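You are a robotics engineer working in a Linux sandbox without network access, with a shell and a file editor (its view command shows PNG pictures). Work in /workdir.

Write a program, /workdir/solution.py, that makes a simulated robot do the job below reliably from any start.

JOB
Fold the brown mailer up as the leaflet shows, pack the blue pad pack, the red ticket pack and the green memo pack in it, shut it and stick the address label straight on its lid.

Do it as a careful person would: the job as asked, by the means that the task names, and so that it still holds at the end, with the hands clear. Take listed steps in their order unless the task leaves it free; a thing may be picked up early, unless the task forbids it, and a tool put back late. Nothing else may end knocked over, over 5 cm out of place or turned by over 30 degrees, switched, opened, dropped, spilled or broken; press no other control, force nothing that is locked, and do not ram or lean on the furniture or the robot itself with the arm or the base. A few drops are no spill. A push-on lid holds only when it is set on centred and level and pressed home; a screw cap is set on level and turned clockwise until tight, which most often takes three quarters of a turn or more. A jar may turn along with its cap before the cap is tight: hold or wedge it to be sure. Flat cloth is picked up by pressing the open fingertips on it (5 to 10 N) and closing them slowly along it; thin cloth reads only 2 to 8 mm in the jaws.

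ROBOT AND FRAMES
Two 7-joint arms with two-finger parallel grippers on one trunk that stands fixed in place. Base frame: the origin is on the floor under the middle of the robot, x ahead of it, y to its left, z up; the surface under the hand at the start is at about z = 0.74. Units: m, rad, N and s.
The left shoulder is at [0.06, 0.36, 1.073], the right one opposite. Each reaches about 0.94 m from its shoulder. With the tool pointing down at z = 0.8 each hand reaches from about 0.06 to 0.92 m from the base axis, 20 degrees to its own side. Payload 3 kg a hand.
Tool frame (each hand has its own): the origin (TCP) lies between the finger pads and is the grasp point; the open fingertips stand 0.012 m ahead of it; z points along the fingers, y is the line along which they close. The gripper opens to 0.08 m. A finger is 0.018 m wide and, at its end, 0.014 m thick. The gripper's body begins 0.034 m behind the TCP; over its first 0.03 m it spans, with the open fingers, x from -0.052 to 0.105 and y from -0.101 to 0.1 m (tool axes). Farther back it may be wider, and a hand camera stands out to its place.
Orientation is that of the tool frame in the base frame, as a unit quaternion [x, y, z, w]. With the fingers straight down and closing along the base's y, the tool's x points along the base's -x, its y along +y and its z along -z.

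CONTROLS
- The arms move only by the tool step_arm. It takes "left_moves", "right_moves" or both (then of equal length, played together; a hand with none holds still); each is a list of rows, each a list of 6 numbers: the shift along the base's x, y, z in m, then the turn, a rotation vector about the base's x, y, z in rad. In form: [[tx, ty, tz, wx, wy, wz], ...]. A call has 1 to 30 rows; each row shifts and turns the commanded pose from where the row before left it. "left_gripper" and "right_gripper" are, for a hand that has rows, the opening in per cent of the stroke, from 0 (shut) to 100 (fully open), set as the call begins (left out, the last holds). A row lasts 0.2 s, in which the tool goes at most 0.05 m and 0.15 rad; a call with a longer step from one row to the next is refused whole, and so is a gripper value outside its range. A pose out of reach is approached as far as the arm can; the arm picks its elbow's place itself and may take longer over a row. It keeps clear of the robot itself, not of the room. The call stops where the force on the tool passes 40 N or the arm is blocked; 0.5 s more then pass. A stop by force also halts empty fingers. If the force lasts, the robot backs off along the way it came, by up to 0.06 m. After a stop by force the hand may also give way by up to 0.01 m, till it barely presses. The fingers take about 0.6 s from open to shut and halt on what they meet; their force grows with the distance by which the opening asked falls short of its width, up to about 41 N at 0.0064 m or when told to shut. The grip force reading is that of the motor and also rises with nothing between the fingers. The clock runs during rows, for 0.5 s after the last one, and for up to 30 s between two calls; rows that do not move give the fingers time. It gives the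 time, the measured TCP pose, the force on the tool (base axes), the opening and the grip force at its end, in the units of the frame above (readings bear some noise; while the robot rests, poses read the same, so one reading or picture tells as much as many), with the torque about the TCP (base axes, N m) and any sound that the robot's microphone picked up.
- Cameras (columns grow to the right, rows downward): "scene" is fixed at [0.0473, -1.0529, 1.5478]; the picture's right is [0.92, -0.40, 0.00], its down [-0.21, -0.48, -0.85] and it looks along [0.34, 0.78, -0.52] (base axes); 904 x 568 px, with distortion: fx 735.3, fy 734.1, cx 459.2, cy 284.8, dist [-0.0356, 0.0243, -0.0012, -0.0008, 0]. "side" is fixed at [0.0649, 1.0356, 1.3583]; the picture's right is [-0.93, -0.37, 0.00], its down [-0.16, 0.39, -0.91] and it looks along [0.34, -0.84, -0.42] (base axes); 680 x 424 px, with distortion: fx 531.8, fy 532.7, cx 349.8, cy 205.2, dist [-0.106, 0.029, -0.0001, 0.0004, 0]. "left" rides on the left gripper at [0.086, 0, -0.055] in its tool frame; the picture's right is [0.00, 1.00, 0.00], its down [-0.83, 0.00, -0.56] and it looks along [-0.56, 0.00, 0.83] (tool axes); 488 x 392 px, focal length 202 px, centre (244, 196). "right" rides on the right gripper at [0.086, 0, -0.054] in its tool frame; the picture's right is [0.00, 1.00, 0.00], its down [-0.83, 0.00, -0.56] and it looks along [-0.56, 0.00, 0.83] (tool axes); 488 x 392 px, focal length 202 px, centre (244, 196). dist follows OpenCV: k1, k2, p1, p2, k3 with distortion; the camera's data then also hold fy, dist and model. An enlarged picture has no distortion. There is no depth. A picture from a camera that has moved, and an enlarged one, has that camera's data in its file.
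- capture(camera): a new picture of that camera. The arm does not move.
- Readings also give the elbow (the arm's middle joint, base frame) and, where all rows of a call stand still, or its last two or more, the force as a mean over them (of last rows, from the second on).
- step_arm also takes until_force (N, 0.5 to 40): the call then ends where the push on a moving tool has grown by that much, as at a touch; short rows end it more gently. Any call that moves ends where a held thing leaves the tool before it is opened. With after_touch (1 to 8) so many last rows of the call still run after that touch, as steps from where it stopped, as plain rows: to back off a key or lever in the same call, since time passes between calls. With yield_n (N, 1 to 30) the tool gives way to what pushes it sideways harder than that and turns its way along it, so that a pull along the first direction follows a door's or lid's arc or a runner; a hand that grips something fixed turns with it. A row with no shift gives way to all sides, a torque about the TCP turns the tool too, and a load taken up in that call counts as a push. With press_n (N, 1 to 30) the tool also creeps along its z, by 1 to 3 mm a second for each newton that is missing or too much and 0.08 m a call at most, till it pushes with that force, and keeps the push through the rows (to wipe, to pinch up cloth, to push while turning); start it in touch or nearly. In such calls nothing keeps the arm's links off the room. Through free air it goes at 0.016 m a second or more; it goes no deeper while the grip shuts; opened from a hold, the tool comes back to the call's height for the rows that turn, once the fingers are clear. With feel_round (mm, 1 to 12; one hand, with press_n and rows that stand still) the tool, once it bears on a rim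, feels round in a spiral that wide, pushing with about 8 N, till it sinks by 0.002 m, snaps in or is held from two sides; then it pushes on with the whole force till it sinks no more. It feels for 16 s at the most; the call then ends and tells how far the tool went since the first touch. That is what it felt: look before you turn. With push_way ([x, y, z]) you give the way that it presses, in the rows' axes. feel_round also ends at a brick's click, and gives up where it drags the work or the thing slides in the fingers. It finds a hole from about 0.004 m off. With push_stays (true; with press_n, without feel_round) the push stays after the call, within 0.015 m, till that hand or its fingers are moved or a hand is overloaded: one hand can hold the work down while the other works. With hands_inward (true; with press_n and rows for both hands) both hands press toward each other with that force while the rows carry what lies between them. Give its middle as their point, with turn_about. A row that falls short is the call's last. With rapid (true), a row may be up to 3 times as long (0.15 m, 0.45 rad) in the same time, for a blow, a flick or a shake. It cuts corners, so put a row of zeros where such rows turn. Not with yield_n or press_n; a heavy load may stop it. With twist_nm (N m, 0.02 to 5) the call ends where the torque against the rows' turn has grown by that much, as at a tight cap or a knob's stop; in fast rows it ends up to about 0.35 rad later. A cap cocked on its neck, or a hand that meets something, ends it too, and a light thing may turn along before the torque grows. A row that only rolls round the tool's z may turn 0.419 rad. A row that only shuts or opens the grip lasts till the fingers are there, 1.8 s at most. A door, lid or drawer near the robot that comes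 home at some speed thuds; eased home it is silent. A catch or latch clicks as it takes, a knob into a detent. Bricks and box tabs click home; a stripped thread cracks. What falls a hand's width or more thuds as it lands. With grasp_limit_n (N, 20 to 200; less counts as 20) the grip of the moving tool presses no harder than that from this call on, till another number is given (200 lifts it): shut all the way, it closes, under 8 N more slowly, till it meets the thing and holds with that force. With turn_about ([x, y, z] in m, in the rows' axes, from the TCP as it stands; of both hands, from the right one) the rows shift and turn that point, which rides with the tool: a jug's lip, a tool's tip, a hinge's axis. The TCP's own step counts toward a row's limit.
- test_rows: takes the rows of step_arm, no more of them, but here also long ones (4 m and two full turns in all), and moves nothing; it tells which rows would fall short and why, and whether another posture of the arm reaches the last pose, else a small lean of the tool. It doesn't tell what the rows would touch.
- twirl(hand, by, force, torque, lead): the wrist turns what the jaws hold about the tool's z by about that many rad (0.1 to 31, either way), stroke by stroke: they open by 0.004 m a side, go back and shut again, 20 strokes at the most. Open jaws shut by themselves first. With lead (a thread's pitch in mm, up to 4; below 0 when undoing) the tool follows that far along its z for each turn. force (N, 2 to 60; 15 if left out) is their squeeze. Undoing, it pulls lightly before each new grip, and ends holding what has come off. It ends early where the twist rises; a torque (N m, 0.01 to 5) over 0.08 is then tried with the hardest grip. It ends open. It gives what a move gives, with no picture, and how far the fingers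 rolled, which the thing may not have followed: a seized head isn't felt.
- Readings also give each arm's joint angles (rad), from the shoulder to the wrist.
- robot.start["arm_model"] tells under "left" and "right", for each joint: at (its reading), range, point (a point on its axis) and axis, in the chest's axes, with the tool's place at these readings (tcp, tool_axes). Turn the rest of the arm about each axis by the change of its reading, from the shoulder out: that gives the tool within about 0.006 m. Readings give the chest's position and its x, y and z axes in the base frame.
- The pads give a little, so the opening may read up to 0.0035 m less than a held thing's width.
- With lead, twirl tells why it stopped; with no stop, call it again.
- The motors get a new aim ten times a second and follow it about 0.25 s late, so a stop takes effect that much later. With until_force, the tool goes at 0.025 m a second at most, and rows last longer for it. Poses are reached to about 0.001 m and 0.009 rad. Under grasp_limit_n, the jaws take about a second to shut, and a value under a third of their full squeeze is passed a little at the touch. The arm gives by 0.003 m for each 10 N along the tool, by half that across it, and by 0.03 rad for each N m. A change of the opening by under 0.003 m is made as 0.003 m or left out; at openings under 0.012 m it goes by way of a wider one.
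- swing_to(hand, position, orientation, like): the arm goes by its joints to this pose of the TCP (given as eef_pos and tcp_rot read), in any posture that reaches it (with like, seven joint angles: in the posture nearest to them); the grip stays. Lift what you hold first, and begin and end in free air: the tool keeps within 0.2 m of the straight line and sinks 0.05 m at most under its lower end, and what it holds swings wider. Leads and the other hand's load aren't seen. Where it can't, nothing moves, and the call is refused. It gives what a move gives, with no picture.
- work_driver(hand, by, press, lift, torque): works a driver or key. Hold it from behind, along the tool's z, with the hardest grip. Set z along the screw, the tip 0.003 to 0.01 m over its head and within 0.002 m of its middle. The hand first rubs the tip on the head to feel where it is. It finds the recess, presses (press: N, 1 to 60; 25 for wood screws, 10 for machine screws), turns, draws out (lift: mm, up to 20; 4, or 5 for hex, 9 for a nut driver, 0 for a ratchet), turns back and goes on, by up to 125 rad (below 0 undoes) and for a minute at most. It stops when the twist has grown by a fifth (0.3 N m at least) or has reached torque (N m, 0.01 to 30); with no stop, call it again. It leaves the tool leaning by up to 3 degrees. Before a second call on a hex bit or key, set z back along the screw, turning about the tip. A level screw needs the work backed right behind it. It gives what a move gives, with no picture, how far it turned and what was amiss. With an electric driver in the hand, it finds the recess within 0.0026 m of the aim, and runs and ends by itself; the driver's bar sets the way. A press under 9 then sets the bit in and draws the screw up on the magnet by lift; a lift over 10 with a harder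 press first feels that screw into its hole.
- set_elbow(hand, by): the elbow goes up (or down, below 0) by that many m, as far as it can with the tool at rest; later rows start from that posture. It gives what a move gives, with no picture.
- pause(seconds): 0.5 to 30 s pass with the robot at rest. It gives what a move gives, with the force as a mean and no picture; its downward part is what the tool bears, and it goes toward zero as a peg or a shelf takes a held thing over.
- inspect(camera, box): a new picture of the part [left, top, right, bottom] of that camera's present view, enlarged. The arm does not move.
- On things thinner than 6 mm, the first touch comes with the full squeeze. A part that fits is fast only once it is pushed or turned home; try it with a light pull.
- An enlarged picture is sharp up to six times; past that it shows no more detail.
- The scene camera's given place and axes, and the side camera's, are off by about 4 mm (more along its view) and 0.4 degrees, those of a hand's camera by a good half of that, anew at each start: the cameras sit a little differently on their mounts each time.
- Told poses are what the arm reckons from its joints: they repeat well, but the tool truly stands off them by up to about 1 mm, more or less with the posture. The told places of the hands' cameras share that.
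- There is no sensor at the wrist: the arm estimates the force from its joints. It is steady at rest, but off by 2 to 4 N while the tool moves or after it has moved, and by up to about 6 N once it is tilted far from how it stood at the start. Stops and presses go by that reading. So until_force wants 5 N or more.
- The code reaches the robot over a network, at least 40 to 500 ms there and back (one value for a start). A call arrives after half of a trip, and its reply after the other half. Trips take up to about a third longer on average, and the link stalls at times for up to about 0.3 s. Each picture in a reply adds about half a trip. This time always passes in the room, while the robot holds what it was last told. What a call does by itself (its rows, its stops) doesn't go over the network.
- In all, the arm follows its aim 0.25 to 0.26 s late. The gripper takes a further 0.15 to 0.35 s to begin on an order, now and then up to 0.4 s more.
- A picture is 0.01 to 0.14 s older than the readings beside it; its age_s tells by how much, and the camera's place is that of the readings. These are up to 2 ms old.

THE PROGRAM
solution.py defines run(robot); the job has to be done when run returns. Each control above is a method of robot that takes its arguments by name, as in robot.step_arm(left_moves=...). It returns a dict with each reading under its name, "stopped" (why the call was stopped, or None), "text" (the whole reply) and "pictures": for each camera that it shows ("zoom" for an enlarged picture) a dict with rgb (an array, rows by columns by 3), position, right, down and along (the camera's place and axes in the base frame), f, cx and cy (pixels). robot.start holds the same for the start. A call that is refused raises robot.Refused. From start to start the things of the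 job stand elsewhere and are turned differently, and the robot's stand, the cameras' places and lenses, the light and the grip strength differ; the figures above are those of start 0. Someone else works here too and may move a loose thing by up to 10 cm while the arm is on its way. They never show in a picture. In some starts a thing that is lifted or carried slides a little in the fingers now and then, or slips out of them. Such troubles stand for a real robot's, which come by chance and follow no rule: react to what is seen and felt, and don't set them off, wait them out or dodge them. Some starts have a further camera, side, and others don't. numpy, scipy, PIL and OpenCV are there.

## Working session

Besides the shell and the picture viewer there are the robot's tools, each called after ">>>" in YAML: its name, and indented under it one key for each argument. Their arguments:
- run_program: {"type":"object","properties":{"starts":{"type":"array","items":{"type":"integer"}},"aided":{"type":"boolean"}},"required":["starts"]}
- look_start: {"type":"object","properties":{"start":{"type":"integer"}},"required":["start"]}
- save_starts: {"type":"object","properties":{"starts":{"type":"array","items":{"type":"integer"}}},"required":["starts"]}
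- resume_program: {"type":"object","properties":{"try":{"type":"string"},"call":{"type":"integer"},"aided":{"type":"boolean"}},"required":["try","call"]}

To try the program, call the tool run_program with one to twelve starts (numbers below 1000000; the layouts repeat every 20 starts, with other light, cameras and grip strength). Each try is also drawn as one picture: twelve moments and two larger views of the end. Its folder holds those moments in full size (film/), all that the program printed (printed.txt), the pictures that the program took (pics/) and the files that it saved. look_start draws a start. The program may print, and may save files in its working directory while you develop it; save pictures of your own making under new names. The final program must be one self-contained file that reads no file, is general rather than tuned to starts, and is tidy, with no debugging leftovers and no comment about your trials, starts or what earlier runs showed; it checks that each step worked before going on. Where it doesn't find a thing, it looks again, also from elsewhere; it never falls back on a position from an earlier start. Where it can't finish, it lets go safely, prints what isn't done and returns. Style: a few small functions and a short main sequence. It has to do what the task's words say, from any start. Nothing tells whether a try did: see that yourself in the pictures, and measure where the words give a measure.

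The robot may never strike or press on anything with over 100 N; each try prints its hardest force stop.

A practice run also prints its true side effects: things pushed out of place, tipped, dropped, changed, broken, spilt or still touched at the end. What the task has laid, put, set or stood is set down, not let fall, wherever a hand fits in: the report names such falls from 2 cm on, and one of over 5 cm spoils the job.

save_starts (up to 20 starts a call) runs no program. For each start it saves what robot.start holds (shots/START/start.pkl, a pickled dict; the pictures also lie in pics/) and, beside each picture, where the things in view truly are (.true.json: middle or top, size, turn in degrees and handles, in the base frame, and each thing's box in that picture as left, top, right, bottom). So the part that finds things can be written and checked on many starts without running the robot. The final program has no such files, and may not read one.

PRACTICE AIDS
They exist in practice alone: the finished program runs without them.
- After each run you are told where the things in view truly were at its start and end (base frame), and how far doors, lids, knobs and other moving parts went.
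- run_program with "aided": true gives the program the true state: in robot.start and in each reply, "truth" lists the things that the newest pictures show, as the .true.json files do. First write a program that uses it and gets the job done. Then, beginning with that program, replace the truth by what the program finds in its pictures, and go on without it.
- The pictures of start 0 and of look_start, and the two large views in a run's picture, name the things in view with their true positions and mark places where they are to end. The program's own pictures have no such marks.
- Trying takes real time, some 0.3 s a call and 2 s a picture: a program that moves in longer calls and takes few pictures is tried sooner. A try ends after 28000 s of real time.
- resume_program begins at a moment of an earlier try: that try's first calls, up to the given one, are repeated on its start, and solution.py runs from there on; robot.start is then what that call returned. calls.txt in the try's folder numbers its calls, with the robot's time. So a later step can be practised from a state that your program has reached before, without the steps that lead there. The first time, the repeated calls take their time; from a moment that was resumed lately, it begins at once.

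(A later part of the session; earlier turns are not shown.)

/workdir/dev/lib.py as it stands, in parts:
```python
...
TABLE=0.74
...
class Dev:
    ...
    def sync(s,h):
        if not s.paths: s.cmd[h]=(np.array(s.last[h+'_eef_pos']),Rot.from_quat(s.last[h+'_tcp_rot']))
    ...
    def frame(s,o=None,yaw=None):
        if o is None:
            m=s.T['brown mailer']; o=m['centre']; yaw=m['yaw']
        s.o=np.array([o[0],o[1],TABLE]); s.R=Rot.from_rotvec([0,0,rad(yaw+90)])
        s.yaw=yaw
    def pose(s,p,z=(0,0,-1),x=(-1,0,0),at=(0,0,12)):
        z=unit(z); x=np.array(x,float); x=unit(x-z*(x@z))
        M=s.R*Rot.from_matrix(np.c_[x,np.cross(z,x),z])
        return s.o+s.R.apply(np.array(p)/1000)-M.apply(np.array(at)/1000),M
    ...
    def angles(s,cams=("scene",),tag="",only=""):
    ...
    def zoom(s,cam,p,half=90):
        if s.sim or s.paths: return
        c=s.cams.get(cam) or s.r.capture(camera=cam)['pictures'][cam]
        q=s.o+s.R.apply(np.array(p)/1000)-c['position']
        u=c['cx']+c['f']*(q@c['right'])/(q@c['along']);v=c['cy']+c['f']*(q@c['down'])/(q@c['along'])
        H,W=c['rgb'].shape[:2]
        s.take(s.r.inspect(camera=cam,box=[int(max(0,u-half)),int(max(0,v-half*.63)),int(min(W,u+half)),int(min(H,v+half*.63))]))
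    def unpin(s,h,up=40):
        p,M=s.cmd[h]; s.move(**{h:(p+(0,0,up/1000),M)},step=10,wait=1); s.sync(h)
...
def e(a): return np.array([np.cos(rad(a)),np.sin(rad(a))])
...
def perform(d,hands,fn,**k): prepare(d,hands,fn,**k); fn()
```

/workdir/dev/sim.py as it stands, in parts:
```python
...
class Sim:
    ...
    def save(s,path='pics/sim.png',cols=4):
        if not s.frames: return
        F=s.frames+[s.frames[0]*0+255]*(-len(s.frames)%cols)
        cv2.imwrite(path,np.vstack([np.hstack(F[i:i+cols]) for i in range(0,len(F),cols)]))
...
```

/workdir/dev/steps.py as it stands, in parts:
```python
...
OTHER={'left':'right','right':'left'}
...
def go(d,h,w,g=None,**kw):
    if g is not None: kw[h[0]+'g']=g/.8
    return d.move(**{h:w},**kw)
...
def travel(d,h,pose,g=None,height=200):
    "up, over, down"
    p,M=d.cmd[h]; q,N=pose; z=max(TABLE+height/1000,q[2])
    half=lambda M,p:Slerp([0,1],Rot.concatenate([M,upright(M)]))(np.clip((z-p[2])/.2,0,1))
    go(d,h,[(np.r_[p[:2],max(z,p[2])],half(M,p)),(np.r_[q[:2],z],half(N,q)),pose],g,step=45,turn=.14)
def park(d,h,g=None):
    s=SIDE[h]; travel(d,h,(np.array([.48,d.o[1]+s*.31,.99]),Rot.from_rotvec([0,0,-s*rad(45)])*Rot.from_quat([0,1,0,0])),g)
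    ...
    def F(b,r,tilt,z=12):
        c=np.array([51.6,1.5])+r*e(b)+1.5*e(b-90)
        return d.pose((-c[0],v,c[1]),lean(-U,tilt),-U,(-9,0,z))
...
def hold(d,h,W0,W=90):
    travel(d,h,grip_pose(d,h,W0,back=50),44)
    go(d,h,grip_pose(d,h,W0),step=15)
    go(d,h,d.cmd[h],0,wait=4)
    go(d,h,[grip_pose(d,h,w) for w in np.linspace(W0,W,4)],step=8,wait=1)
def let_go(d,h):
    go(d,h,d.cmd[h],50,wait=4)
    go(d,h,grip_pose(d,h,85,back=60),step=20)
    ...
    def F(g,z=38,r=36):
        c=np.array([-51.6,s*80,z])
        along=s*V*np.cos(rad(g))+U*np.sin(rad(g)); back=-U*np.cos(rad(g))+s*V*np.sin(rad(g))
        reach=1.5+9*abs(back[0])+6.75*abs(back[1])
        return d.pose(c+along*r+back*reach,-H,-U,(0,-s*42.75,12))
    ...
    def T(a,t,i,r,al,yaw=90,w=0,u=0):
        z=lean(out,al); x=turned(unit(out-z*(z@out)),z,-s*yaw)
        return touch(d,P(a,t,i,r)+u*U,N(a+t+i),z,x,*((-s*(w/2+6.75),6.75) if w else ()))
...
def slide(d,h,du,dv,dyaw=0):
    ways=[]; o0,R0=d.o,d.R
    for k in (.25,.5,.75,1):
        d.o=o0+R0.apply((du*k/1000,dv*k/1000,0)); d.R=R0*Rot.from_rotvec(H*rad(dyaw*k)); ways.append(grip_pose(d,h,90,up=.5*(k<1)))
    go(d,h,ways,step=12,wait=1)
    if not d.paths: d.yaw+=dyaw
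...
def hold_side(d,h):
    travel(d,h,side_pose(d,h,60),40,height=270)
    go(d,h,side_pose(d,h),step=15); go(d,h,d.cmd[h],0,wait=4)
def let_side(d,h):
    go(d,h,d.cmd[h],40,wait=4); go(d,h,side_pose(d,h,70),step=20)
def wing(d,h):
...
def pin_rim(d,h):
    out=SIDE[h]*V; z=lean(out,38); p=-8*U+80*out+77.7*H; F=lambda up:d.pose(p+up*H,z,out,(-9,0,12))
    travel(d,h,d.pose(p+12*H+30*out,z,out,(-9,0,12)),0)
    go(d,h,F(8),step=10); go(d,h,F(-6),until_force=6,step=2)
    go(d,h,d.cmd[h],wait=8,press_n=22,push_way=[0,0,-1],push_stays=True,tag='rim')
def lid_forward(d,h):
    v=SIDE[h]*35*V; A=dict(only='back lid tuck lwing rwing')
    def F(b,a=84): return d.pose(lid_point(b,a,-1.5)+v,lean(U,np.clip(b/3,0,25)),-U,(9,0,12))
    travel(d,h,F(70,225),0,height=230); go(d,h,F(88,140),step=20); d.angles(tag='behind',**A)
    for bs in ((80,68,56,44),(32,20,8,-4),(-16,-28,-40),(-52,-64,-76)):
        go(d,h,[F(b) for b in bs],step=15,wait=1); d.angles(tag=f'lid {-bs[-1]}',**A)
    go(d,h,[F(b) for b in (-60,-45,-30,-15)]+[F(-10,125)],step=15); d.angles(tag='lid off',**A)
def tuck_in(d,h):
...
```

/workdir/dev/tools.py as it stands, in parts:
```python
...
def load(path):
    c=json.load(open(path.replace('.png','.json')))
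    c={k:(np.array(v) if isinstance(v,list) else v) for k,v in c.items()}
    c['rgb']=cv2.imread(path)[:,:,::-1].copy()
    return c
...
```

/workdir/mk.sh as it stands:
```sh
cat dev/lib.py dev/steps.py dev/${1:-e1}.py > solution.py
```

```bash
cd /workdir && cat > dev/e4.py <<'EOF'
SIM=dict(formed=True,angles={'tuck flap':6,'back wall':85})
def run(robot):
    d=Dev(robot)
    d.frame() if d.sim else d.frame((.452,.048),-90)
    def both(h,extra=None):
        o=OTHER[h]
        perform(d,o,lambda:hold_side(d,o),holder=True)
        perform(d,h,lambda:(wing(d,h),park(d,h)))
        if extra: perform(d,h,lambda:(extra(d,h),park(d,h)))
        let_side(d,o); park(d,o)
    both('right'); d.angles(tag='right done',cams=('scene','side'))
    both('left',lid_back); d.angles(tag='left done',cams=('scene','side'))
    d.zoom('scene',(0,0,80),130)
EOF
sh mk.sh e4; tail -5 runs/042_start18/calls.txt | cut -c1-200; ls runs/042_start18 runs/045_start18
```

```text
245 502.9 s step_arm
246 503.1 s capture
247 503.5 s inspect
248 503.8 s capture
249 504.1 s inspect
runs/042_start18:
calls.txt
film
film.png
pics
printed.txt
solution.py

runs/045_start18:
calls.txt
film
film.png
pics
printed.txt
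solution.py
```

>>> resume_program:
  try: "042_start18"
  call: 245
  aided: true

```text
start 18: the program ran to its end; ended at 617 s after 78 calls; force stops 0; side effects: none; picture: runs/046_start18/film.png
truly, at the start (base frame, m): brown mailer middle [0.395, -0.028, 0.741], turned -95.0 degrees; blue pad pack middle [0.601, 0.227, 0.748], turned -161.0 degrees; brown mailer inside top [0.399, -0.029, 0.743], turned -95.0 degrees; red ticket pack middle [0.578, 0.139, 0.748], turned 178.0 degrees; green memo pack middle [0.365, 0.236, 0.748], turned -151.0 degrees; address label middle [0.562, -0.269, 0.816], turned -122.0 degrees; label feeder middle [0.606, -0.298, 0.777], turned -122.0 degrees; brown mailer right lid wing middle [0.558, -0.14, 0.741], turned to 0.0 degrees (shut 90.0, open 0.0); brown mailer right back ear middle [0.472, -0.138, 0.741], turned to 0.0 degrees (shut 90.0, open 0.0); brown mailer tuck flap middle [0.648, -0.049, 0.741], turned to -0.0 degrees (shut 90.0, open 0.0); brown mailer lid middle [0.567, -0.043, 0.741], turned to -0.0 degrees (shut 90.0, open 0.0); brown mailer left inner wall middle [0.411, 0.167, 0.741], turned to -0.0 degrees (shut 90.0, open 0.0); brown mailer back wall middle [0.482, -0.036, 0.741], turned to -0.0 degrees (shut 90.0, open 0.0); brown mailer left wall top middle [0.408, 0.129, 0.741], turned to -0.0 degrees (shut 90.0, open 0.0); brown mailer right wall top middle [0.382, -0.186, 0.741], turned to -0.0 degrees (shut 90.0, open 0.0); brown mailer right outer wall middle [0.385, -0.147, 0.741], turned to -0.0 degrees (shut 90.0, open 0.0)
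truly, at the end (base frame, m): brown mailer middle [0.452, 0.049, 0.741], turned -90.0 degrees; blue pad pack middle [0.601, 0.227, 0.748], turned -161.0 degrees; brown mailer inside top [0.456, 0.049, 0.743], turned -90.0 degrees; red ticket pack middle [0.58, 0.125, 0.748], turned 176.0 degrees; green memo pack middle [0.362, 0.241, 0.748], turned -156.0 degrees; address label middle [0.565, -0.267, 0.815], turned -124.0 degrees; label feeder middle [0.609, -0.296, 0.777], turned -124.0 degrees; brown mailer left lid wing middle [0.53, 0.118, 0.861], turned to 96.2 degrees (shut 90.0, open 0.0); brown mailer right lid wing middle [0.531, -0.02, 0.861], turned to 96.8 degrees (shut 90.0, open 0.0); brown mailer left wall top middle [0.452, 0.129, 0.813], turned to 82.7 degrees (shut 90.0, open 0.0); brown mailer right wall top middle [0.452, -0.031, 0.813], turned to 84.2 degrees (shut 90.0, open 0.0); brown mailer left outer wall middle [0.452, 0.132, 0.777], turned to 89.6 degrees (shut 90.0, open 0.0); brown mailer right outer wall middle [0.452, -0.035, 0.777], turned to 89.6 degrees (shut 90.0, open 0.0); brown mailer left back ear middle [0.481, 0.129, 0.775], turned to 89.5 degrees (shut 90.0, open 0.0); brown mailer left inner wall middle [0.452, 0.125, 0.779], turned to 96.7 degrees (shut 90.0, open 0.0); brown mailer right inner wall middle [0.452, -0.028, 0.779], turned to 95.2 degrees (shut 90.0, open 0.0)
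truly, parts that move: brown mailer right lid wing turns from 90 (shut) to 0 (open) degrees: 0 at the start, -1.4 to 172 on the way, 96.8 at the end; brown mailer right back ear turns from 90 (shut) to 0 (open) degrees: 0 at the start, 0 to 90 on the way, 89.5 at the end; brown mailer tuck flap turns from 90 (shut) to 0 (open) degrees: -0 at the start, -0 to 114.3 on the way, 59.9 at the end; brown mailer lid turns from 90 (shut) to 0 (open) degrees: -0 at the start, -103.3 to -0 on the way, -57 at the end; brown mailer left inner wall turns from 90 (shut) to 0 (open) degrees: -0 at the start, -0 to 98 on the way, 96.7 at the end; brown mailer back wall turns from 90 (shut) to 0 (open) degrees: -0 at the start, -0 to 90.2 on the way, 90.2 at the end; brown mailer left wall top turns from 90 (shut) to 0 (open) degrees: -0 at the start, -0 to 84.1 on the way, 82.7 at the end; brown mailer right wall top turns from 90 (shut) to 0 (open) degrees: -0 at the start, -0 to 85.4 on the way, 84.2 at the end
  plan left ........00............ 9 [0.53 0.38 0.02]
  plan right .499656365555555556665 3 [1.47 1.5  1.02]
 behind @1,-1,2,0d t0 back=89 | 
 wing 22 @-1,-2,2,-1d t0 rwing=12 | 
 wing 65 @-1,-3,4,-1d t1 rwing=58 | 
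 wing 110 @1,-3,5,0d t2 rwing=116 | 
 wing 140 @2,-2,4,1d t2 lid=-3 rwing=158 | 
 wing 150 @2,-1,3,1d t1 lid=-4 rwing=172 tuck=7 | 
 wing 160 @5,1,3,3d t1 lid=-6 rwing=172 tuck=8 | 
 wing off @0,-1,1,0d t0 back=89 rwing=97 | 
 right done @0,-2,1,0d t0 louter=90 ltop=83 rbe=90 rinner=94 rwing=97 router=90 rtop=85 tuck=7 | 
  plan right ..0222235662.....00122 9 [1.22 0.9  0.59]
  plan left 502345555555544430...5 stay [0.87 0.48 0.76]
 behind @1,1,2,0d t0 back=89 rwing=97 | 
 wing 22 @-2,2,2,2d t0 lwing=20 rwing=96 | 
 wing 65 @-2,1,2,2d t0 lwing=64 rwing=97 | 
 wing 110 @0,2,4,0d t2 lwing=115 rwing=97 | 
 wing 140 @1,1,4,-1d t1 lwing=156 lid=-3 rwing=97 | 
 wing 150 @2,0,3,-1d t1 lwing=170 lid=-4 rwing=97 | 
 wing 160 @6,-2,3,-3d t1 lwing=172 lid=-5 rwing=97 | 
 wing off @1,1,2,0d t0 lwing=96 rwing=97 | 
  plan left 5.444445678999999421.7 14 [1.49 1.27 1.15]
[589.7] pinched: L tip[ 55.4  25.2 218.4] err[-0.7  0.2  0.2] 0.2d F[-0.1  0.9  0.8] w2.9
[592.2] x: L tip[114.6  24.5 197.9] err[ 1.  -0.6  3.1] 0.4d F[0.7 2.4 7.8] w2.9
 lid 40 @1,0,2,0d t0 back=87 lid=-35 tuck=41 | 
[594.9] x: L tip[141.6  24.9 153.8] err[ 0.8 -0.2  1.6] 0.4d F[ 2.1 -0.2  2.6] w2.9
 lid 70 @0,0,2,0d t0 back=89 lid=-68 tuck=76 | 
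[597.3] x: L tip[145.8  25.5 119.4] err[0.6 0.4 1.6] 0.7d F[1.5 1.2 3.2] w2.9
 lid 90 @0,0,2,0d t0 back=89 lid=-89 tuck=98 | 
[599.7] x: L tip[141.3  25.4  93.8] err[0.1 0.3 0.3] 0.4d F[ 1.1 -0.1  2.6] w2.9
 lid 104 @0,0,2,0d t0 back=89 lid=-103 tuck=114 | 
 lid off @0,0,2,0d t0 back=90 lid=-57 tuck=60 | 
 left done @0,1,1,0d t0 lbe=90 linner=97 lwing=96 louter=90 ltop=83 rinner=95 rwing=97 router=90 rtop=84 |
```

```bash
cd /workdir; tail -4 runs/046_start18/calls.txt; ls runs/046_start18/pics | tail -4
```

```text
320 613.5 s step_arm
321 616.3 s step_arm
322 616.5 s capture
323 616.8 s inspect
374_scene.json
374_scene.png
375_zoom.json
375_zoom.png
```

View /workdir/runs/046_start18/film.png

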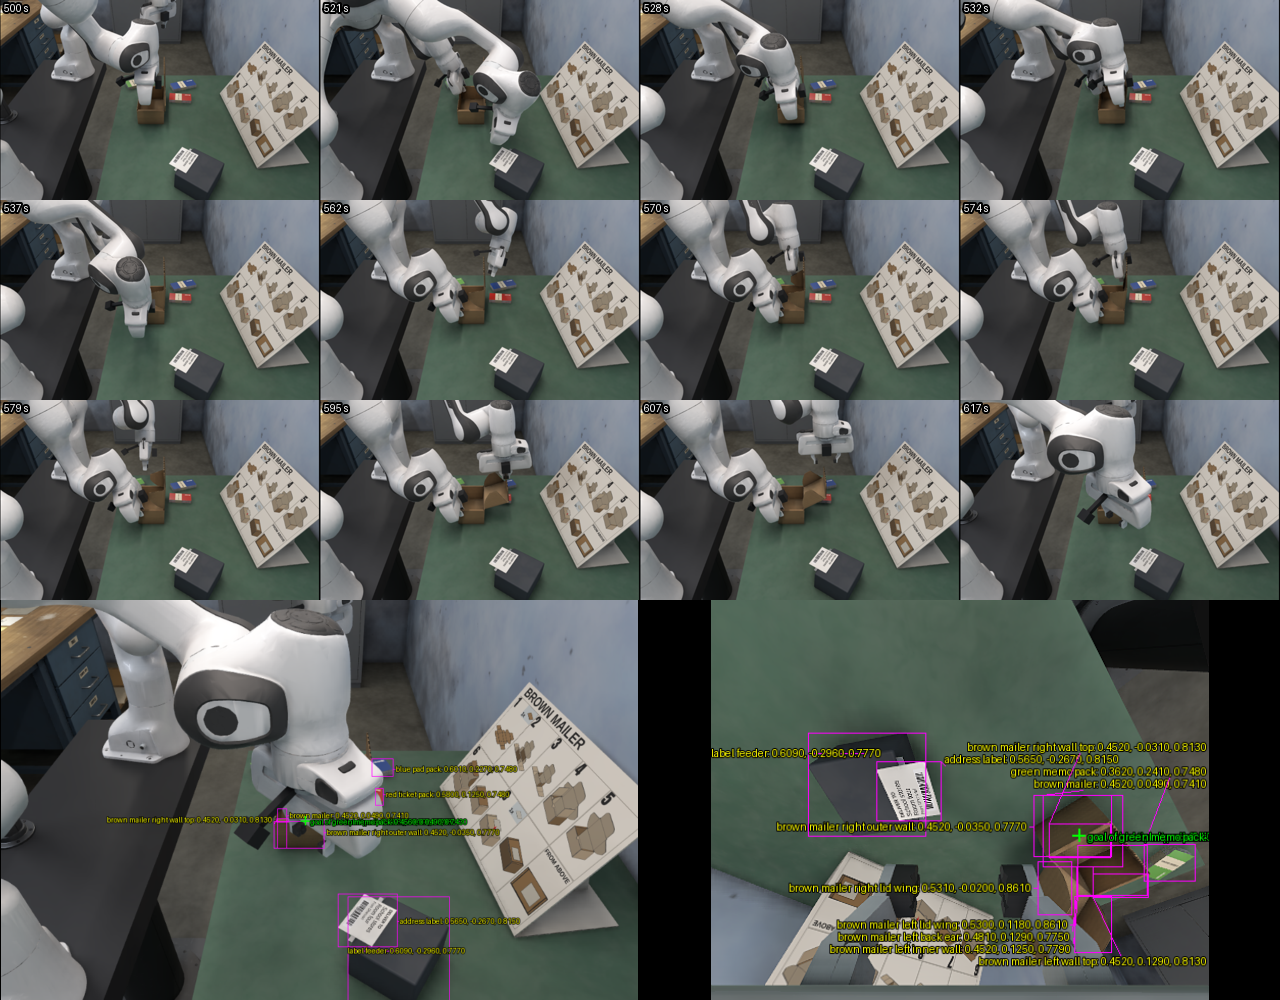

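```bash
cd /workdir && cat >> dev/steps.py <<'EOF'
def fetch(d,h,c,yaw,width,deep=9):
    "c: pack middle (base frame), yaw of its long side"
    x=np.r_[e(yaw),0]; x*=np.sign(x@d.R.apply(V)); M=Rot.from_matrix(np.c_[x,np.cross(-H,x),-H])
    P=lambda z:(np.r_[c[:2],TABLE+(z+12)/1000],M)
    travel(d,h,P(40),width+12,height=230)
    go(d,h,P(16-deep),step=8,wait=1,tag='at pack')
    go(d,h,d.cmd[h],0,wait=7,grasp_limit_n=20,tag='gripped')
    go(d,h,P(60),step=10)
def stow(d,h,tip,width):
    P=lambda z:d.pose((0,0,z),-H,V)
    travel(d,h,P(110),height=200); d.angles(tag='above',cams=('scene',h),only='lid back front')
    go(d,h,P(60),step=12); go(d,h,P(tip),step=4,wait=2,tag='in'); d.angles(tag='in',cams=('scene',h),only='lid back front')
    go(d,h,d.cmd[h],width+8,wait=5); go(d,h,P(130),step=12); d.angles(tag='out',cams=('scene',h),only='lid back front')
EOF
cat > dev/e5.py <<'EOF'
def run(robot):
    d=Dev(robot); d.frame((.452,.049),-90)
    perform(d,'right',lambda:pin_rim(d,'right'),holder=True)
    for (c,yaw,w,deep,tip) in (((.601,.227),-161,52,8,28.5),((.58,.125),176,50,9,28.5),((.362,.241),-156,55,12,40)):
        def one(): fetch(d,'left',np.array(c),yaw,w,deep); stow(d,'left',tip,w); park(d,'left')
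        perform(d,'left',one)
        print({k:(v['centre'],v['yaw']) for k,v in d.T.items() if 'pack' in k})
EOF
python - <<'EOF'
import json,glob
t=json.load(open(glob.glob('/workdir/shots/18/pics/*scene*.true.json')[0]))
for x in (t if isinstance(t,list) else t['things']):
    if 'pack' in x['name'] or 'label' in x['name']: print(x)
EOF
```

```text
{'name': 'blue pad pack', 'centre': [0.601, 0.227, 0.748], 'size': [0.12, 0.052, 0.016], 'yaw': -161.0, 'tilt': 0, 'foot_top_z': [0.74, 0.756], 'box': [481, 225, 556, 260]}
{'name': 'red ticket pack', 'centre': [0.578, 0.139, 0.748], 'size': [0.1, 0.05, 0.016], 'yaw': 178.0, 'tilt': 0, 'foot_top_z': [0.74, 0.756], 'box': [477, 260, 540, 287]}
{'name': 'green memo pack', 'centre': [0.365, 0.236, 0.748], 'size': [0.085, 0.055, 0.016], 'yaw': -151.0, 'tilt': 0, 'foot_top_z': [0.74, 0.756], 'box': [354, 221, 412, 258]}
{'name': 'address label', 'centre': [0.562, -0.269, 0.816], 'size': [0.08, 0.06, 0.0], 'yaw': -122.0, 'tilt': 0, 'foot_top_z': [0.815, 0.816], 'box': [476, 419, 558, 494]}
{'name': 'label feeder', 'centre': [0.606, -0.298, 0.777], 'size': [0.12, 0.118, 0.075], 'yaw': -122.0, 'tilt': 0, 'foot_top_z': [0.74, 0.815], 'box': [490, 422, 633, 576]}
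```

```bash
cd /workdir && tail -16 dev/steps.py | head -3; cat > dev/e5.py <<'EOF'
def run(robot):
    d=Dev(robot); d.frame((.452,.049),-90)
    def shift(): hold(d,'left',88); slide(d,'left',0,-115); let_go(d,'left'); park(d,'left')
    perform(d,'left',shift); park(d,'right'); d.angles(tag='shifted',cams=('scene','left'),only='lid')
    perform(d,'right',lambda:pin_rim(d,'right'),holder=True)
    for (c,yaw,w,deep,tip) in (((.601,.227),-161,52,8,28.5),((.58,.125),176,50,9,28.5),((.362,.241),-156,55,12,40)):
        def one(): fetch(d,'left',np.array(c),yaw,w,deep); stow(d,'left',tip,w); park(d,'left')
        perform(d,'left',one)
        print({k:(v['centre'],v['yaw']) for k,v in d.T.items() if 'pack' in k})
EOF
sh mk.sh e5
```

```text
    go(d,h,[G(-74,115),G(-25,115)],step=20); d.angles(tag='free',**A)
    go(d,h,G(-25,70),step=3,until_force=12); d.angles(tag='pressed',**A)
    go(d,h,G(-25,120)); d.angles(tag='off',**A)
```

>>> resume_program:
  try: "046_start18"
  call: 321
  aided: true

```text
start 18: the program ran to its end; ended at 743 s after 67 calls; force stops 0; side effects: mailer right side is still touched; mailer right roll is still touched; blue pad pack was let fall 2 cm into its place; picture: runs/047_start18/film.png
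truly, at the start (base frame, m): brown mailer middle [0.395, -0.028, 0.741], turned -95.0 degrees; blue pad pack middle [0.601, 0.227, 0.748], turned -161.0 degrees; brown mailer inside top [0.399, -0.029, 0.743], turned -95.0 degrees; red ticket pack middle [0.578, 0.139, 0.748], turned 178.0 degrees; green memo pack middle [0.365, 0.236, 0.748], turned -151.0 degrees; address label middle [0.562, -0.269, 0.816], turned -122.0 degrees; label feeder middle [0.606, -0.298, 0.777], turned -122.0 degrees; brown mailer right lid wing middle [0.558, -0.14, 0.741], turned to 0.0 degrees (shut 90.0, open 0.0); brown mailer right back ear middle [0.472, -0.138, 0.741], turned to 0.0 degrees (shut 90.0, open 0.0); brown mailer tuck flap middle [0.648, -0.049, 0.741], turned to -0.0 degrees (shut 90.0, open 0.0); brown mailer lid middle [0.567, -0.043, 0.741], turned to -0.0 degrees (shut 90.0, open 0.0); brown mailer left inner wall middle [0.411, 0.167, 0.741], turned to -0.0 degrees (shut 90.0, open 0.0); brown mailer back wall middle [0.482, -0.036, 0.741], turned to -0.0 degrees (shut 90.0, open 0.0); brown mailer left wall top middle [0.408, 0.129, 0.741], turned to -0.0 degrees (shut 90.0, open 0.0); brown mailer right wall top middle [0.382, -0.186, 0.741], turned to -0.0 degrees (shut 90.0, open 0.0); brown mailer right outer wall middle [0.385, -0.147, 0.741], turned to -0.0 degrees (shut 90.0, open 0.0)
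truly, at the end (base frame, m): brown mailer middle [0.453, -0.065, 0.741], turned -90.0 degrees; blue pad pack middle [0.453, -0.065, 0.751], turned -90.0 degrees; red ticket pack middle [0.452, -0.068, 0.767], turned 90.0 degrees; green memo pack middle [0.452, -0.067, 0.783], turned -90.0 degrees; address label middle [0.565, -0.267, 0.815], turned -124.0 degrees; brown mailer right wall top middle [0.453, -0.145, 0.813], turned to 84.2 degrees (shut 90.0, open 0.0); brown mailer right outer wall middle [0.453, -0.148, 0.777], turned to 90.3 degrees (shut 90.0, open 0.0); brown mailer right inner wall middle [0.453, -0.141, 0.778], turned to 95.2 degrees (shut 90.0, open 0.0); brown mailer right front ear middle [0.423, -0.145, 0.776], turned to 90.3 degrees (shut 90.0, open 0.0); brown mailer right back ear middle [0.482, -0.145, 0.776], turned to 90.4 degrees (shut 90.0, open 0.0); brown mailer right lid wing middle [0.533, -0.134, 0.86], turned to 96.7 degrees (shut 90.0, open 0.0); brown mailer front wall middle [0.4, -0.065, 0.777], turned to 89.0 degrees (shut 90.0, open 0.0); brown mailer back wall middle [0.505, -0.065, 0.777], turned to 89.0 degrees (shut 90.0, open 0.0); brown mailer lid middle [0.548, -0.065, 0.839], turned to -57.4 degrees (shut 90.0, open 0.0); brown mailer left wall top middle [0.452, 0.015, 0.813], turned to 82.4 degrees (shut 90.0, open 0.0); brown mailer left inner wall middle [0.452, 0.011, 0.779], turned to 96.9 degrees (shut 90.0, open 0.0)
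truly, parts that move: brown mailer right lid wing turns from 90 (shut) to 0 (open) degrees: 0 at the start, -1.4 to 172 on the way, 96.7 at the end; brown mailer right back ear turns from 90 (shut) to 0 (open) degrees: 0 at the start, 0 to 90.4 on the way, 90.4 at the end; brown mailer tuck flap turns from 90 (shut) to 0 (open) degrees: -0 at the start, -0 to 114.3 on the way, 59.8 at the end; brown mailer lid turns from 90 (shut) to 0 (open) degrees: -0 at the start, -103.3 to -0 on the way, -57.4 at the end; brown mailer left inner wall turns from 90 (shut) to 0 (open) degrees: -0 at the start, -0 to 98 on the way, 96.9 at the end; brown mailer back wall turns from 90 (shut) to 0 (open) degrees: -0 at the start, -0 to 90.2 on the way, 89 at the end; brown mailer left wall top turns from 90 (shut) to 0 (open) degrees: -0 at the start, -0 to 84.1 on the way, 82.4 at the end; brown mailer right wall top turns from 90 (shut) to 0 (open) degrees: -0 at the start, -0 to 85.4 on the way, 84.2 at the end
  plan left 3...356665555545555394 7 [0.93 0.6  1.75]
 shifted @0,0,1,0d t0  | 
  plan right 4799999999999968999999 stay [1.15 1.08 0.95]
[651.0] rim: R tip[ -7.3 -87.1  70.5] err[ 0.1  0.1 -0.5] 0.6d F[-4.1  0.  22. ] w0.0
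  plan left ...2468999999999999725 10 [1.64 1.37 1.01]
[660.1] at pack: L tip[149.3 294.    9.3] err[0.3 0.9 1.3] 0.4d F[-0.6 -0.6  1.1] w63.4
[663.0] gripped: L tip[148.9 293.9   8.4] err[-0.1  0.8  0.4] 0.4d F[-0.2 -0.3  1.1] w51.6
 above @0,0,2,0d t0 back=90 front=90 lid=-57 | 
[673.5] in: L tip[ 0.9  0.6 35.2] err[1.1 0.7 6.7] 0.9d F[-2.   3.3 12.5] w51.6
 in @0,0,1,0d t0 back=89 front=90 lid=-80 | 
 out @0,0,1,0d t0 front=89 lid=-57 | 
{'blue pad pack': ([0.452, -0.066, 0.751], -91.0), 'red ticket pack': ([0.58, 0.125, 0.748], 176.0), 'green memo pack': ([0.362, 0.241, 0.748], -156.0)}
  plan left .478999999999996784429 stay [1.64 1.43 1.02]
[689.4] at pack: L tip[128.2 191.4   8.7] err[0.2 0.5 1.7] 0.6d F[-0.8  0.4  0.8] w62.5
[692.5] gripped: L tip[127.9 191.4   9. ] err[-0.1  0.5  2. ] 0.4d F[-1.2  0.8  2.7] w49.5
 above @0,0,1,0d t0 back=89 front=89 lid=-57 | 
[703.8] in: L tip[ 1.3 -0.4 31.1] err[ 1.3 -0.4  2.6] 0.2d F[0.4 0.3 1.2] w49.5
 in @0,0,1,0d t0 back=89 front=89 lid=-85 | 
 out @0,0,1,0d t0 front=89 lid=-57 | 
{'blue pad pack': ([0.452, -0.066, 0.751], -90.0), 'red ticket pack': ([0.452, -0.068, 0.767], 90.0), 'green memo pack': ([0.362, 0.241, 0.748], -156.0)}
  plan left ...3012222222222212102 stay [0.25 0.36 1.02]
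[720.1] at pack: L tip[-89.5 307.4   6.9] err[0.5 0.3 2.9] 0.4d F[0.9 0.3 1.3] w67.5
[723.0] gripped: L tip[-89.3 307.5   7.1] err[0.7 0.4 3.1] 0.4d F[0.8 0.8 1. ] w54.4
 above @0,1,1,0d t0 back=89 front=89 lid=-57 | 
[733.4] in: L tip[ 0.8  0.1 43.2] err[0.8 0.1 3.2] 0.2d F[-0.1 -0.7 -0.2] w54.4
 in @0,1,1,0d t0 back=89 front=89 | 
 out @0,1,1,0d t0 front=89 lid=-57 | 
{'blue pad pack': ([0.453, -0.065, 0.751], -90.0), 'red ticket pack': ([0.452, -0.068, 0.767], 90.0), 'green memo pack': ([0.452, -0.067, 0.783], -90.0)}
```

```bash
cd /workdir; tail -3 runs/047_start18/calls.txt; ls runs/047_start18/pics | grep png | tail -22 | tr '\n' ' '; python - <<'EOF'
from PIL import Image
import glob
fs=sorted(glob.glob('/workdir/runs/047_start18/pics/*scene.png'))[-9:]
ims=[Image.open(f).crop((250,60,650,440)) for f in (fs[1],fs[4])]
o=Image.new('RGB',(800,380))
for i,m in enumerate(ims): o.paste(m,(400*i,0))
o.resize((1400,665)).save('/workdir/pics/t.png')
EOF
```

```text
386 739.0 s capture
387 739.3 s capture
388 743.1 s step_arm
379_scene.png 390_scene.png 391_left.png 402_scene.png 403_left.png 406_scene.png 407_left.png 410_scene.png 411_left.png 418_scene.png 419_left.png 422_scene.png 423_left.png 426_scene.png 427_left.png 434_scene.png 435_left.png 438_scene.png 439_left.png 442_scene.png 443_left.png 
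```

View /workdir/pics/t.png

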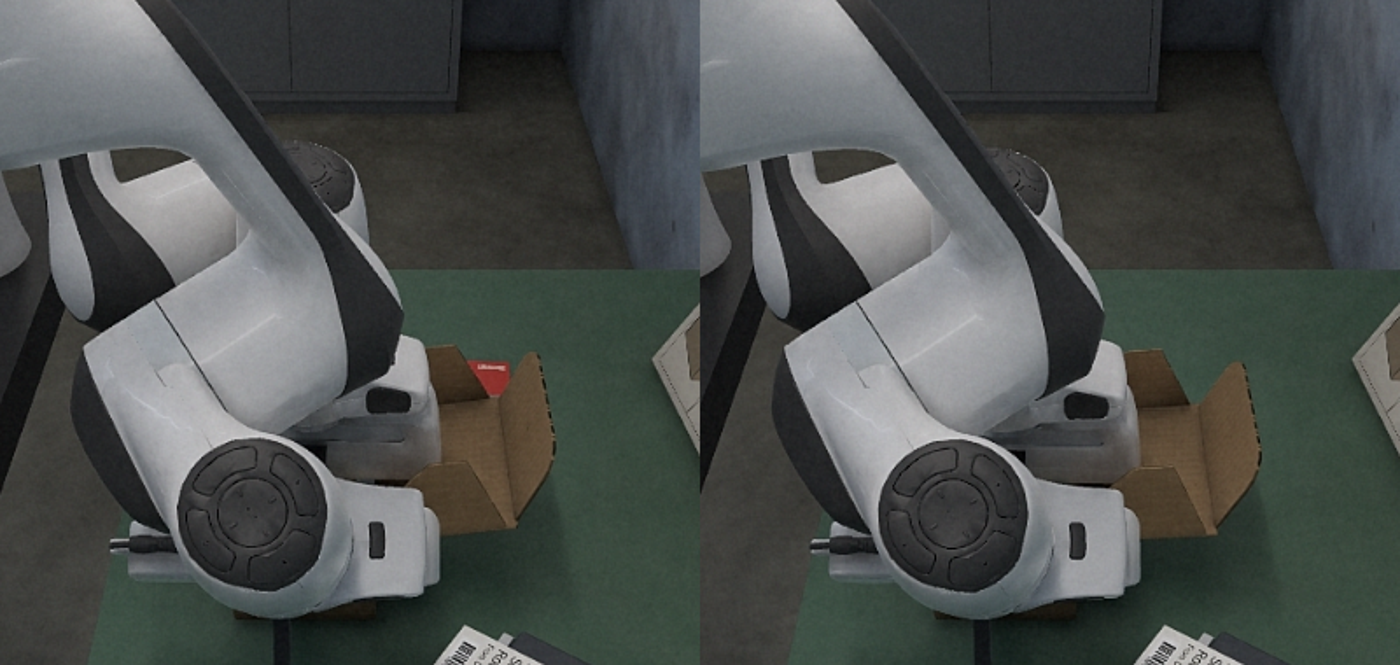

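```bash
cd /workdir && python - <<'EOF'
s=open('dev/steps.py').read()
s=s.replace("""(np.r_[q[:2],z],half(N,q)),pose],g,step=45,turn=.14)""","""(np.r_[q[:2],z],half(N,q)),pose],g,step=45,turn=.14,wait=1); d.sync(h)""")
open('dev/steps.py','w').write(s)
EOF
cat > dev/e5.py <<'EOF'
def run(robot):
    d=Dev(robot); d.frame((.453,-.065),-90)
    perform(d,'left',lambda:(lid_forward(d,'left'),tuck_in(d,'left'),park(d,'left')))
    d.unpin('right'); park(d,'right'); d.angles(tag='end',cams=('scene','right','left'))
    d.zoom('scene',(0,0,50),100)
EOF
sh mk.sh e5
```

```text
(no output)
```

>>> resume_program:
  try: "047_start18"
  call: 388
  aided: true

```text
start 18: the program crashed; ended at 750 s after 3 calls; force stops 0; side effects: mailer right side is still touched; mailer right roll is still touched; blue pad pack was let fall 2 cm into its place; picture: runs/048_start18/film.png
truly, at the start (base frame, m): brown mailer middle [0.395, -0.028, 0.741], turned -95.0 degrees; blue pad pack middle [0.601, 0.227, 0.748], turned -161.0 degrees; brown mailer inside top [0.399, -0.029, 0.743], turned -95.0 degrees; red ticket pack middle [0.578, 0.139, 0.748], turned 178.0 degrees; green memo pack middle [0.365, 0.236, 0.748], turned -151.0 degrees; address label middle [0.562, -0.269, 0.816], turned -122.0 degrees; label feeder middle [0.606, -0.298, 0.777], turned -122.0 degrees; brown mailer right lid wing middle [0.558, -0.14, 0.741], turned to 0.0 degrees (shut 90.0, open 0.0); brown mailer right back ear middle [0.472, -0.138, 0.741], turned to 0.0 degrees (shut 90.0, open 0.0); brown mailer tuck flap middle [0.648, -0.049, 0.741], turned to -0.0 degrees (shut 90.0, open 0.0); brown mailer lid middle [0.567, -0.043, 0.741], turned to -0.0 degrees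 (shut 90.0, open 0.0); brown mailer left inner wall middle [0.411, 0.167, 0.741], turned to -0.0 degrees (shut 90.0, open 0.0); brown mailer back wall middle [0.482, -0.036, 0.741], turned to -0.0 degrees (shut 90.0, open 0.0); brown mailer left wall top middle [0.408, 0.129, 0.741], turned to -0.0 degrees (shut 90.0, open 0.0); brown mailer right wall top middle [0.382, -0.186, 0.741], turned to -0.0 degrees (shut 90.0, open 0.0); brown mailer right outer wall middle [0.385, -0.147, 0.741], turned to -0.0 degrees (shut 90.0, open 0.0)
truly, at the end (base frame, m): brown mailer middle [0.453, -0.065, 0.741], turned -90.0 degrees; blue pad pack middle [0.453, -0.065, 0.751], turned -90.0 degrees; brown mailer inside top [0.457, -0.065, 0.743], turned -90.0 degrees; red ticket pack middle [0.453, -0.068, 0.767], turned 90.0 degrees; green memo pack middle [0.452, -0.067, 0.783], turned -90.0 degrees; address label middle [0.565, -0.267, 0.815], turned -124.0 degrees; brown mailer right wall top middle [0.453, -0.145, 0.813], turned to 84.2 degrees (shut 90.0, open 0.0); brown mailer right outer wall middle [0.453, -0.148, 0.777], turned to 90.3 degrees (shut 90.0, open 0.0); brown mailer right inner wall middle [0.453, -0.141, 0.778], turned to 95.2 degrees (shut 90.0, open 0.0); brown mailer right front ear middle [0.423, -0.145, 0.776], turned to 90.3 degrees (shut 90.0, open 0.0); brown mailer right back ear middle [0.482, -0.145, 0.776], turned to 90.4 degrees (shut 90.0, open 0.0); brown mailer right lid wing middle [0.533, -0.134, 0.86], turned to 96.7 degrees (shut 90.0, open 0.0); brown mailer front wall middle [0.401, -0.065, 0.777], turned to 89.2 degrees (shut 90.0, open 0.0); brown mailer back wall middle [0.505, -0.065, 0.777], turned to 89.1 degrees (shut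 90.0, open 0.0); brown mailer lid middle [0.548, -0.065, 0.839], turned to -57.3 degrees (shut 90.0, open 0.0); brown mailer tuck flap middle [0.589, -0.065, 0.897], turned to 59.2 degrees (shut 90.0, open 0.0)
truly, parts that move: brown mailer right lid wing turns from 90 (shut) to 0 (open) degrees: 0 at the start, 0 to 96.8 on the way, 96.7 at the end; brown mailer right back ear turns from 90 (shut) to 0 (open) degrees: 0 at the start, 0 to 90.4 on the way, 90.4 at the end; brown mailer tuck flap turns from 90 (shut) to 0 (open) degrees: -0 at the start, -0 to 59.8 on the way, 59.2 at the end; brown mailer lid turns from 90 (shut) to 0 (open) degrees: -0 at the start, -57.4 to -0 on the way, -57.3 at the end; brown mailer left inner wall turns from 90 (shut) to 0 (open) degrees: -0 at the start, -0 to 96.9 on the way, 96.9 at the end; brown mailer back wall turns from 90 (shut) to 0 (open) degrees: -0 at the start, -0 to 90.2 on the way, 89.1 at the end; brown mailer left wall top turns from 90 (shut) to 0 (open) degrees: -0 at the start, -0 to 82.7 on the way, 82.4 at the end; brown mailer right wall top turns from 90 (shut) to 0 (open) degrees: -0 at the start, -0 to 84.2 on the way, 84.2 at the end
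  plan left ..00000000000000000000 stay [1.18 0.01 0.48]
  SHORT  ['left hand out of reach, approached as far as the arm can: row 10 (row 10: the arm is stretched; short by 0.026 m and 0.052 rad)']
Traceback (most recent call last):
  File "solution.py", line 417, in run
    perform(d,'left',lambda:(lid_forward(d,'left'),tuck_in(d,'left'),park(d,'left')))
    ~~~~~~~^^^^^^^^^^^^^^^^^^^^^^^^^^^^^^^^^^^^^^^^^^^^^^^^^^^^^^^^^^^^^^^^^^^^^^^^^^
  File "solution.py", line 170, in perform
    def perform(d,hands,fn,**k): prepare(d,hands,fn,**k); fn()
                                                          ~~^^
  File "solution.py", line 417, in <lambda>
    perform(d,'left',lambda:(lid_forward(d,'left'),tuck_in(d,'left'),park(d,'left')))
                             ~~~~~~~~~~~^^^^^^^^^^
  File "solution.py", line 386, in lid_forward
    travel(d,h,F(70,225),0,height=230); go(d,h,F(88,140),step=20); d.angles(tag='behind',**A)
    ~~~~~~^^^^^^^^^^^^^^^^^^^^^^^^^^^^
  File "solution.py", line 187, in travel
    go(d,h,[(np.r_[p[:2],max(z,p[2])],half(M,p)),(np.r_[q[:2],z],half(N,q)),pose],g,step=45,turn=.14,wait=1); d.sync(h)
    ~~^^^^^^^^^^^^^^^^^^^^^^^^^^^^^^^^^^^^^^^^^^^^^^^^^^^^^^^^^^^^^^^^^^^^^^^^^^^^^^^^^^^^^^^^^^^^^^^^^^^^^^
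  File "solution.py", line 179, in go
    return d.move(**{h:w},**kw)
           ~~~~~~^^^^^^^^^^^^^^
  File "solution.py", line 64, in move
    if s.strict: raise RuntimeError('short')
                 ^^^^^^^^^^^^^^^^^^^^^^^^^^^
RuntimeError: short
```

```bash
cd /workdir && python - <<'EOF'
s=open('dev/steps.py').read()
s=s.replace("""np.clip(b/3,0,25)),-U,(9,0,12))
    travel(d,h,F(70,225),0,height=230); go(d,h,F(88,140),step=20); d.angles(tag='behind',**A)""","""np.clip(b/3,0,16)),-U,(9,0,12))
    travel(d,h,d.pose(182*U+v+215*H),0,height=230); go(d,h,d.pose(182*U+v+100*H),step=20); d.angles(tag='behind',**A)""")
open('dev/steps.py','w').write(s)
EOF
sh mk.sh e5
```

```text
(no output)
```

>>> resume_program:
  try: "047_start18"
  call: 388
  aided: true

```text
start 18: the program crashed; ended at 768 s after 16 calls; force stops 0; side effects: mailer right side is still touched; mailer right roll is still touched; blue pad pack was let fall 2 cm into its place; picture: runs/049_start18/film.png
truly, at the start (base frame, m): brown mailer middle [0.395, -0.028, 0.741], turned -95.0 degrees; blue pad pack middle [0.601, 0.227, 0.748], turned -161.0 degrees; brown mailer inside top [0.399, -0.029, 0.743], turned -95.0 degrees; red ticket pack middle [0.578, 0.139, 0.748], turned 178.0 degrees; green memo pack middle [0.365, 0.236, 0.748], turned -151.0 degrees; address label middle [0.562, -0.269, 0.816], turned -122.0 degrees; label feeder middle [0.606, -0.298, 0.777], turned -122.0 degrees; brown mailer right lid wing middle [0.558, -0.14, 0.741], turned to 0.0 degrees (shut 90.0, open 0.0); brown mailer right back ear middle [0.472, -0.138, 0.741], turned to 0.0 degrees (shut 90.0, open 0.0); brown mailer tuck flap middle [0.648, -0.049, 0.741],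 turned to -0.0 degrees (shut 90.0, open 0.0); brown mailer lid middle [0.567, -0.043, 0.741], turned to -0.0 degrees (shut 90.0, open 0.0); brown mailer left inner wall middle [0.411, 0.167, 0.741], turned to -0.0 degrees (shut 90.0, open 0.0); brown mailer back wall middle [0.482, -0.036, 0.741], turned to -0.0 degrees (shut 90.0, open 0.0); brown mailer left wall top middle [0.408, 0.129, 0.741], turned to -0.0 degrees (shut 90.0, open 0.0); brown mailer right wall top middle [0.382, -0.186, 0.741], turned to -0.0 degrees (shut 90.0, open 0.0); brown mailer right outer wall middle [0.385, -0.147, 0.741], turned to -0.0 degrees (shut 90.0, open 0.0)
truly, at the end (base frame, m): brown mailer middle [0.452, -0.065, 0.741], turned -90.0 degrees; blue pad pack middle [0.453, -0.065, 0.751], turned -90.0 degrees; red ticket pack middle [0.452, -0.068, 0.767], turned 90.0 degrees; green memo pack middle [0.452, -0.067, 0.783], turned -90.0 degrees; address label middle [0.565, -0.267, 0.815], turned -124.0 degrees; brown mailer right wall top middle [0.453, -0.145, 0.813], turned to 84.2 degrees (shut 90.0, open 0.0); brown mailer right lid wing middle [0.457, -0.134, 0.843], turned to 96.7 degrees (shut 90.0, open 0.0); brown mailer right outer wall middle [0.453, -0.148, 0.777], turned to 90.3 degrees (shut 90.0, open 0.0); brown mailer right inner wall middle [0.453, -0.141, 0.778], turned to 95.2 degrees (shut 90.0, open 0.0); brown mailer right front ear middle [0.423, -0.145, 0.776], turned to 90.3 degrees (shut 90.0, open 0.0); brown mailer right back ear middle [0.481, -0.145, 0.775], turned to 90.4 degrees (shut 90.0, open 0.0); brown mailer tuck flap middle [0.423, -0.065, 0.901], turned to 59.9 degrees (shut 90.0, open 0.0); brown mailer lid middle [0.479, -0.065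, 0.856], turned to 27.6 degrees (shut 90.0, open 0.0); brown mailer left lid wing middle [0.456, 0.005, 0.843], turned to 94.9 degrees (shut 90.0, open 0.0); brown mailer front wall middle [0.401, -0.065, 0.777], turned to 89.3 degrees (shut 90.0, open 0.0); brown mailer back wall middle [0.503, -0.065, 0.777], turned to 91.0 degrees (shut 90.0, open 0.0)
truly, parts that move: brown mailer right lid wing turns from 90 (shut) to 0 (open) degrees: 0 at the start, 0 to 96.7 on the way, 96.7 at the end; brown mailer right back ear turns from 90 (shut) to 0 (open) degrees: 0 at the start, 0 to 90.4 on the way, 90.4 at the end; brown mailer tuck flap turns from 90 (shut) to 0 (open) degrees: -0 at the start, -0 to 59.9 on the way, 59.9 at the end; brown mailer lid turns from 90 (shut) to 0 (open) degrees: -0 at the start, -57.4 to 75.2 on the way, 27.6 at the end; brown mailer left inner wall turns from 90 (shut) to 0 (open) degrees: -0 at the start, -0 to 97 on the way, 97 at the end; brown mailer back wall turns from 90 (shut) to 0 (open) degrees: -0 at the start, -0 to 91 on the way, 91 at the end; brown mailer left wall top turns from 90 (shut) to 0 (open) degrees: -0 at the start, -0 to 82.4 on the way, 82.4 at the end; brown mailer right wall top turns from 90 (shut) to 0 (open) degrees: -0 at the start, -0 to 84.2 on the way, 84.2 at the end
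  plan left .155555555555555552545 stay [1.65 1.26 0.48]
 behind @0,0,1,0d t0 back=89 lwing=95 lid=-57 rwing=97 tuck=59 | 
 lid -44 @0,0,1,0d t0 back=90 lwing=95 lid=-39 rwing=97 tuck=60 | 
 lid 4 @0,0,1,0d t0 back=91 lwing=95 rwing=97 tuck=60 | 
 lid 40 @0,0,1,0d t0 lwing=95 lid=38 rwing=97 tuck=60 | 
 lid 76 @-1,0,1,0d t0 lwing=95 lid=75 rwing=97 tuck=60 | 
 lid off @-1,0,1,0d t0 back=91 lwing=95 lid=28 rwing=97 tuck=60 | 
  SHORT  ['left hand out of reach, approached as far as the arm can: row 2 (row 2: the arm would meet the other arm; short by 0.02 m and 0.0 rad)']
Traceback (most recent call last):
  File "solution.py", line 417, in run
    perform(d,'left',lambda:(lid_forward(d,'left'),tuck_in(d,'left'),park(d,'left')))
    ~~~~~~~^^^^^^^^^^^^^^^^^^^^^^^^^^^^^^^^^^^^^^^^^^^^^^^^^^^^^^^^^^^^^^^^^^^^^^^^^^
  File "solution.py", line 170, in perform
    def perform(d,hands,fn,**k): prepare(d,hands,fn,**k); fn()
                                                          ~~^^
  File "solution.py", line 417, in <lambda>
    perform(d,'left',lambda:(lid_forward(d,'left'),tuck_in(d,'left'),park(d,'left')))
                                                   ~~~~~~~^^^^^^^^^^
  File "solution.py", line 393, in tuck_in
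    go(d,h,F(12,55),step=25); d.angles(tag='over',**A)
    ~~^^^^^^^^^^^^^^^^^^^^^^
  File "solution.py", line 179, in go
    return d.move(**{h:w},**kw)
           ~~~~~~^^^^^^^^^^^^^^
  File "solution.py", line 64, in move
    if s.strict: raise RuntimeError('short')
                 ^^^^^^^^^^^^^^^^^^^^^^^^^^^
RuntimeError: short
```

```bash
cd /workdir; cat dev/meet2.py | head -40; tail -3 runs/049_start18/calls.txt
```

```text
exec(open('dev/meet.py').read().split('def balls')[0])
from scipy.optimize import least_squares
def frames(fs): return [np.array([f[i] for f in fs]) for i in range(4)]
FL,FA,FB=[frames([p[k] for p in pairs]) for k in range(3)]
def balls(F,t):
    x,M,P,A=F; T=lambda *v:x+M@np.array(v)/1000; y=-A[:,5]; w=P[:,4]; u=P[:,3]-w; u/=np.linalg.norm(u,axis=1)[:,None]
    top=T(0,0,-207)
    B=[(w+t[0]/1000*y,t[1]),(w+.06*y+.12*u,45),(w+.22*u,58),(P[:,3],70),(w,t[2]),((w+top)/2+M[:,:,2]*t[3]/1000,t[4])]
    B+=[(T(0,0,t[5]),t[6]),(T(0,0,-185),t[7]),(T(0,0,-135),t[8]),(T(t[9],t[10],t[11]),t[12])]
    B+=[(T(0,y*t[13],z),t[14]) for y in(-1,0,1) for z in(t[15],-57)]+[(T(92,0,-64),20),(T(-32,0,-63),24),(T(0,0,-10),40)]
    return np.stack([b[0] for b in B],1),np.array([b[1] for b in B])/1000
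def gap(a,b):
    X=np.linalg.norm(a[0][:,:,None]-b[0][:,None],axis=3)-a[1][:,None]-b[1]; X[:,10:,10:]=9
    return X.min((1,2))*1000
best=[]
for px,py in ((60,0),(45,45),(45,-45),(-60,0),(-45,45),(-45,-45),(0,60),(0,-60)):
    t0=np.array([82,50,52,0,48,-245,46,46,46,px,py,-125,28,78,25,-90.])
    f=lambda t:np.r_[(gap(balls(FL,t),balls(FA,t))+gap(balls(FL,t),balls(FB,t)))/2,(t-t0)*.15]
    r=least_squares(f,t0,loss='soft_l1',f_scale=6); best.append((r.cost,r.x,f(r.x)[:len(pairs)]))
for c,t,e in sorted(best,key=lambda b:b[0])[:3]: print(round(c),t.round(),e.std().round(1),np.percentile(e,[0,5,95,100]).round())
402 766.4 s step_arm
403 766.6 s capture
404 767.8 s step_arm
```

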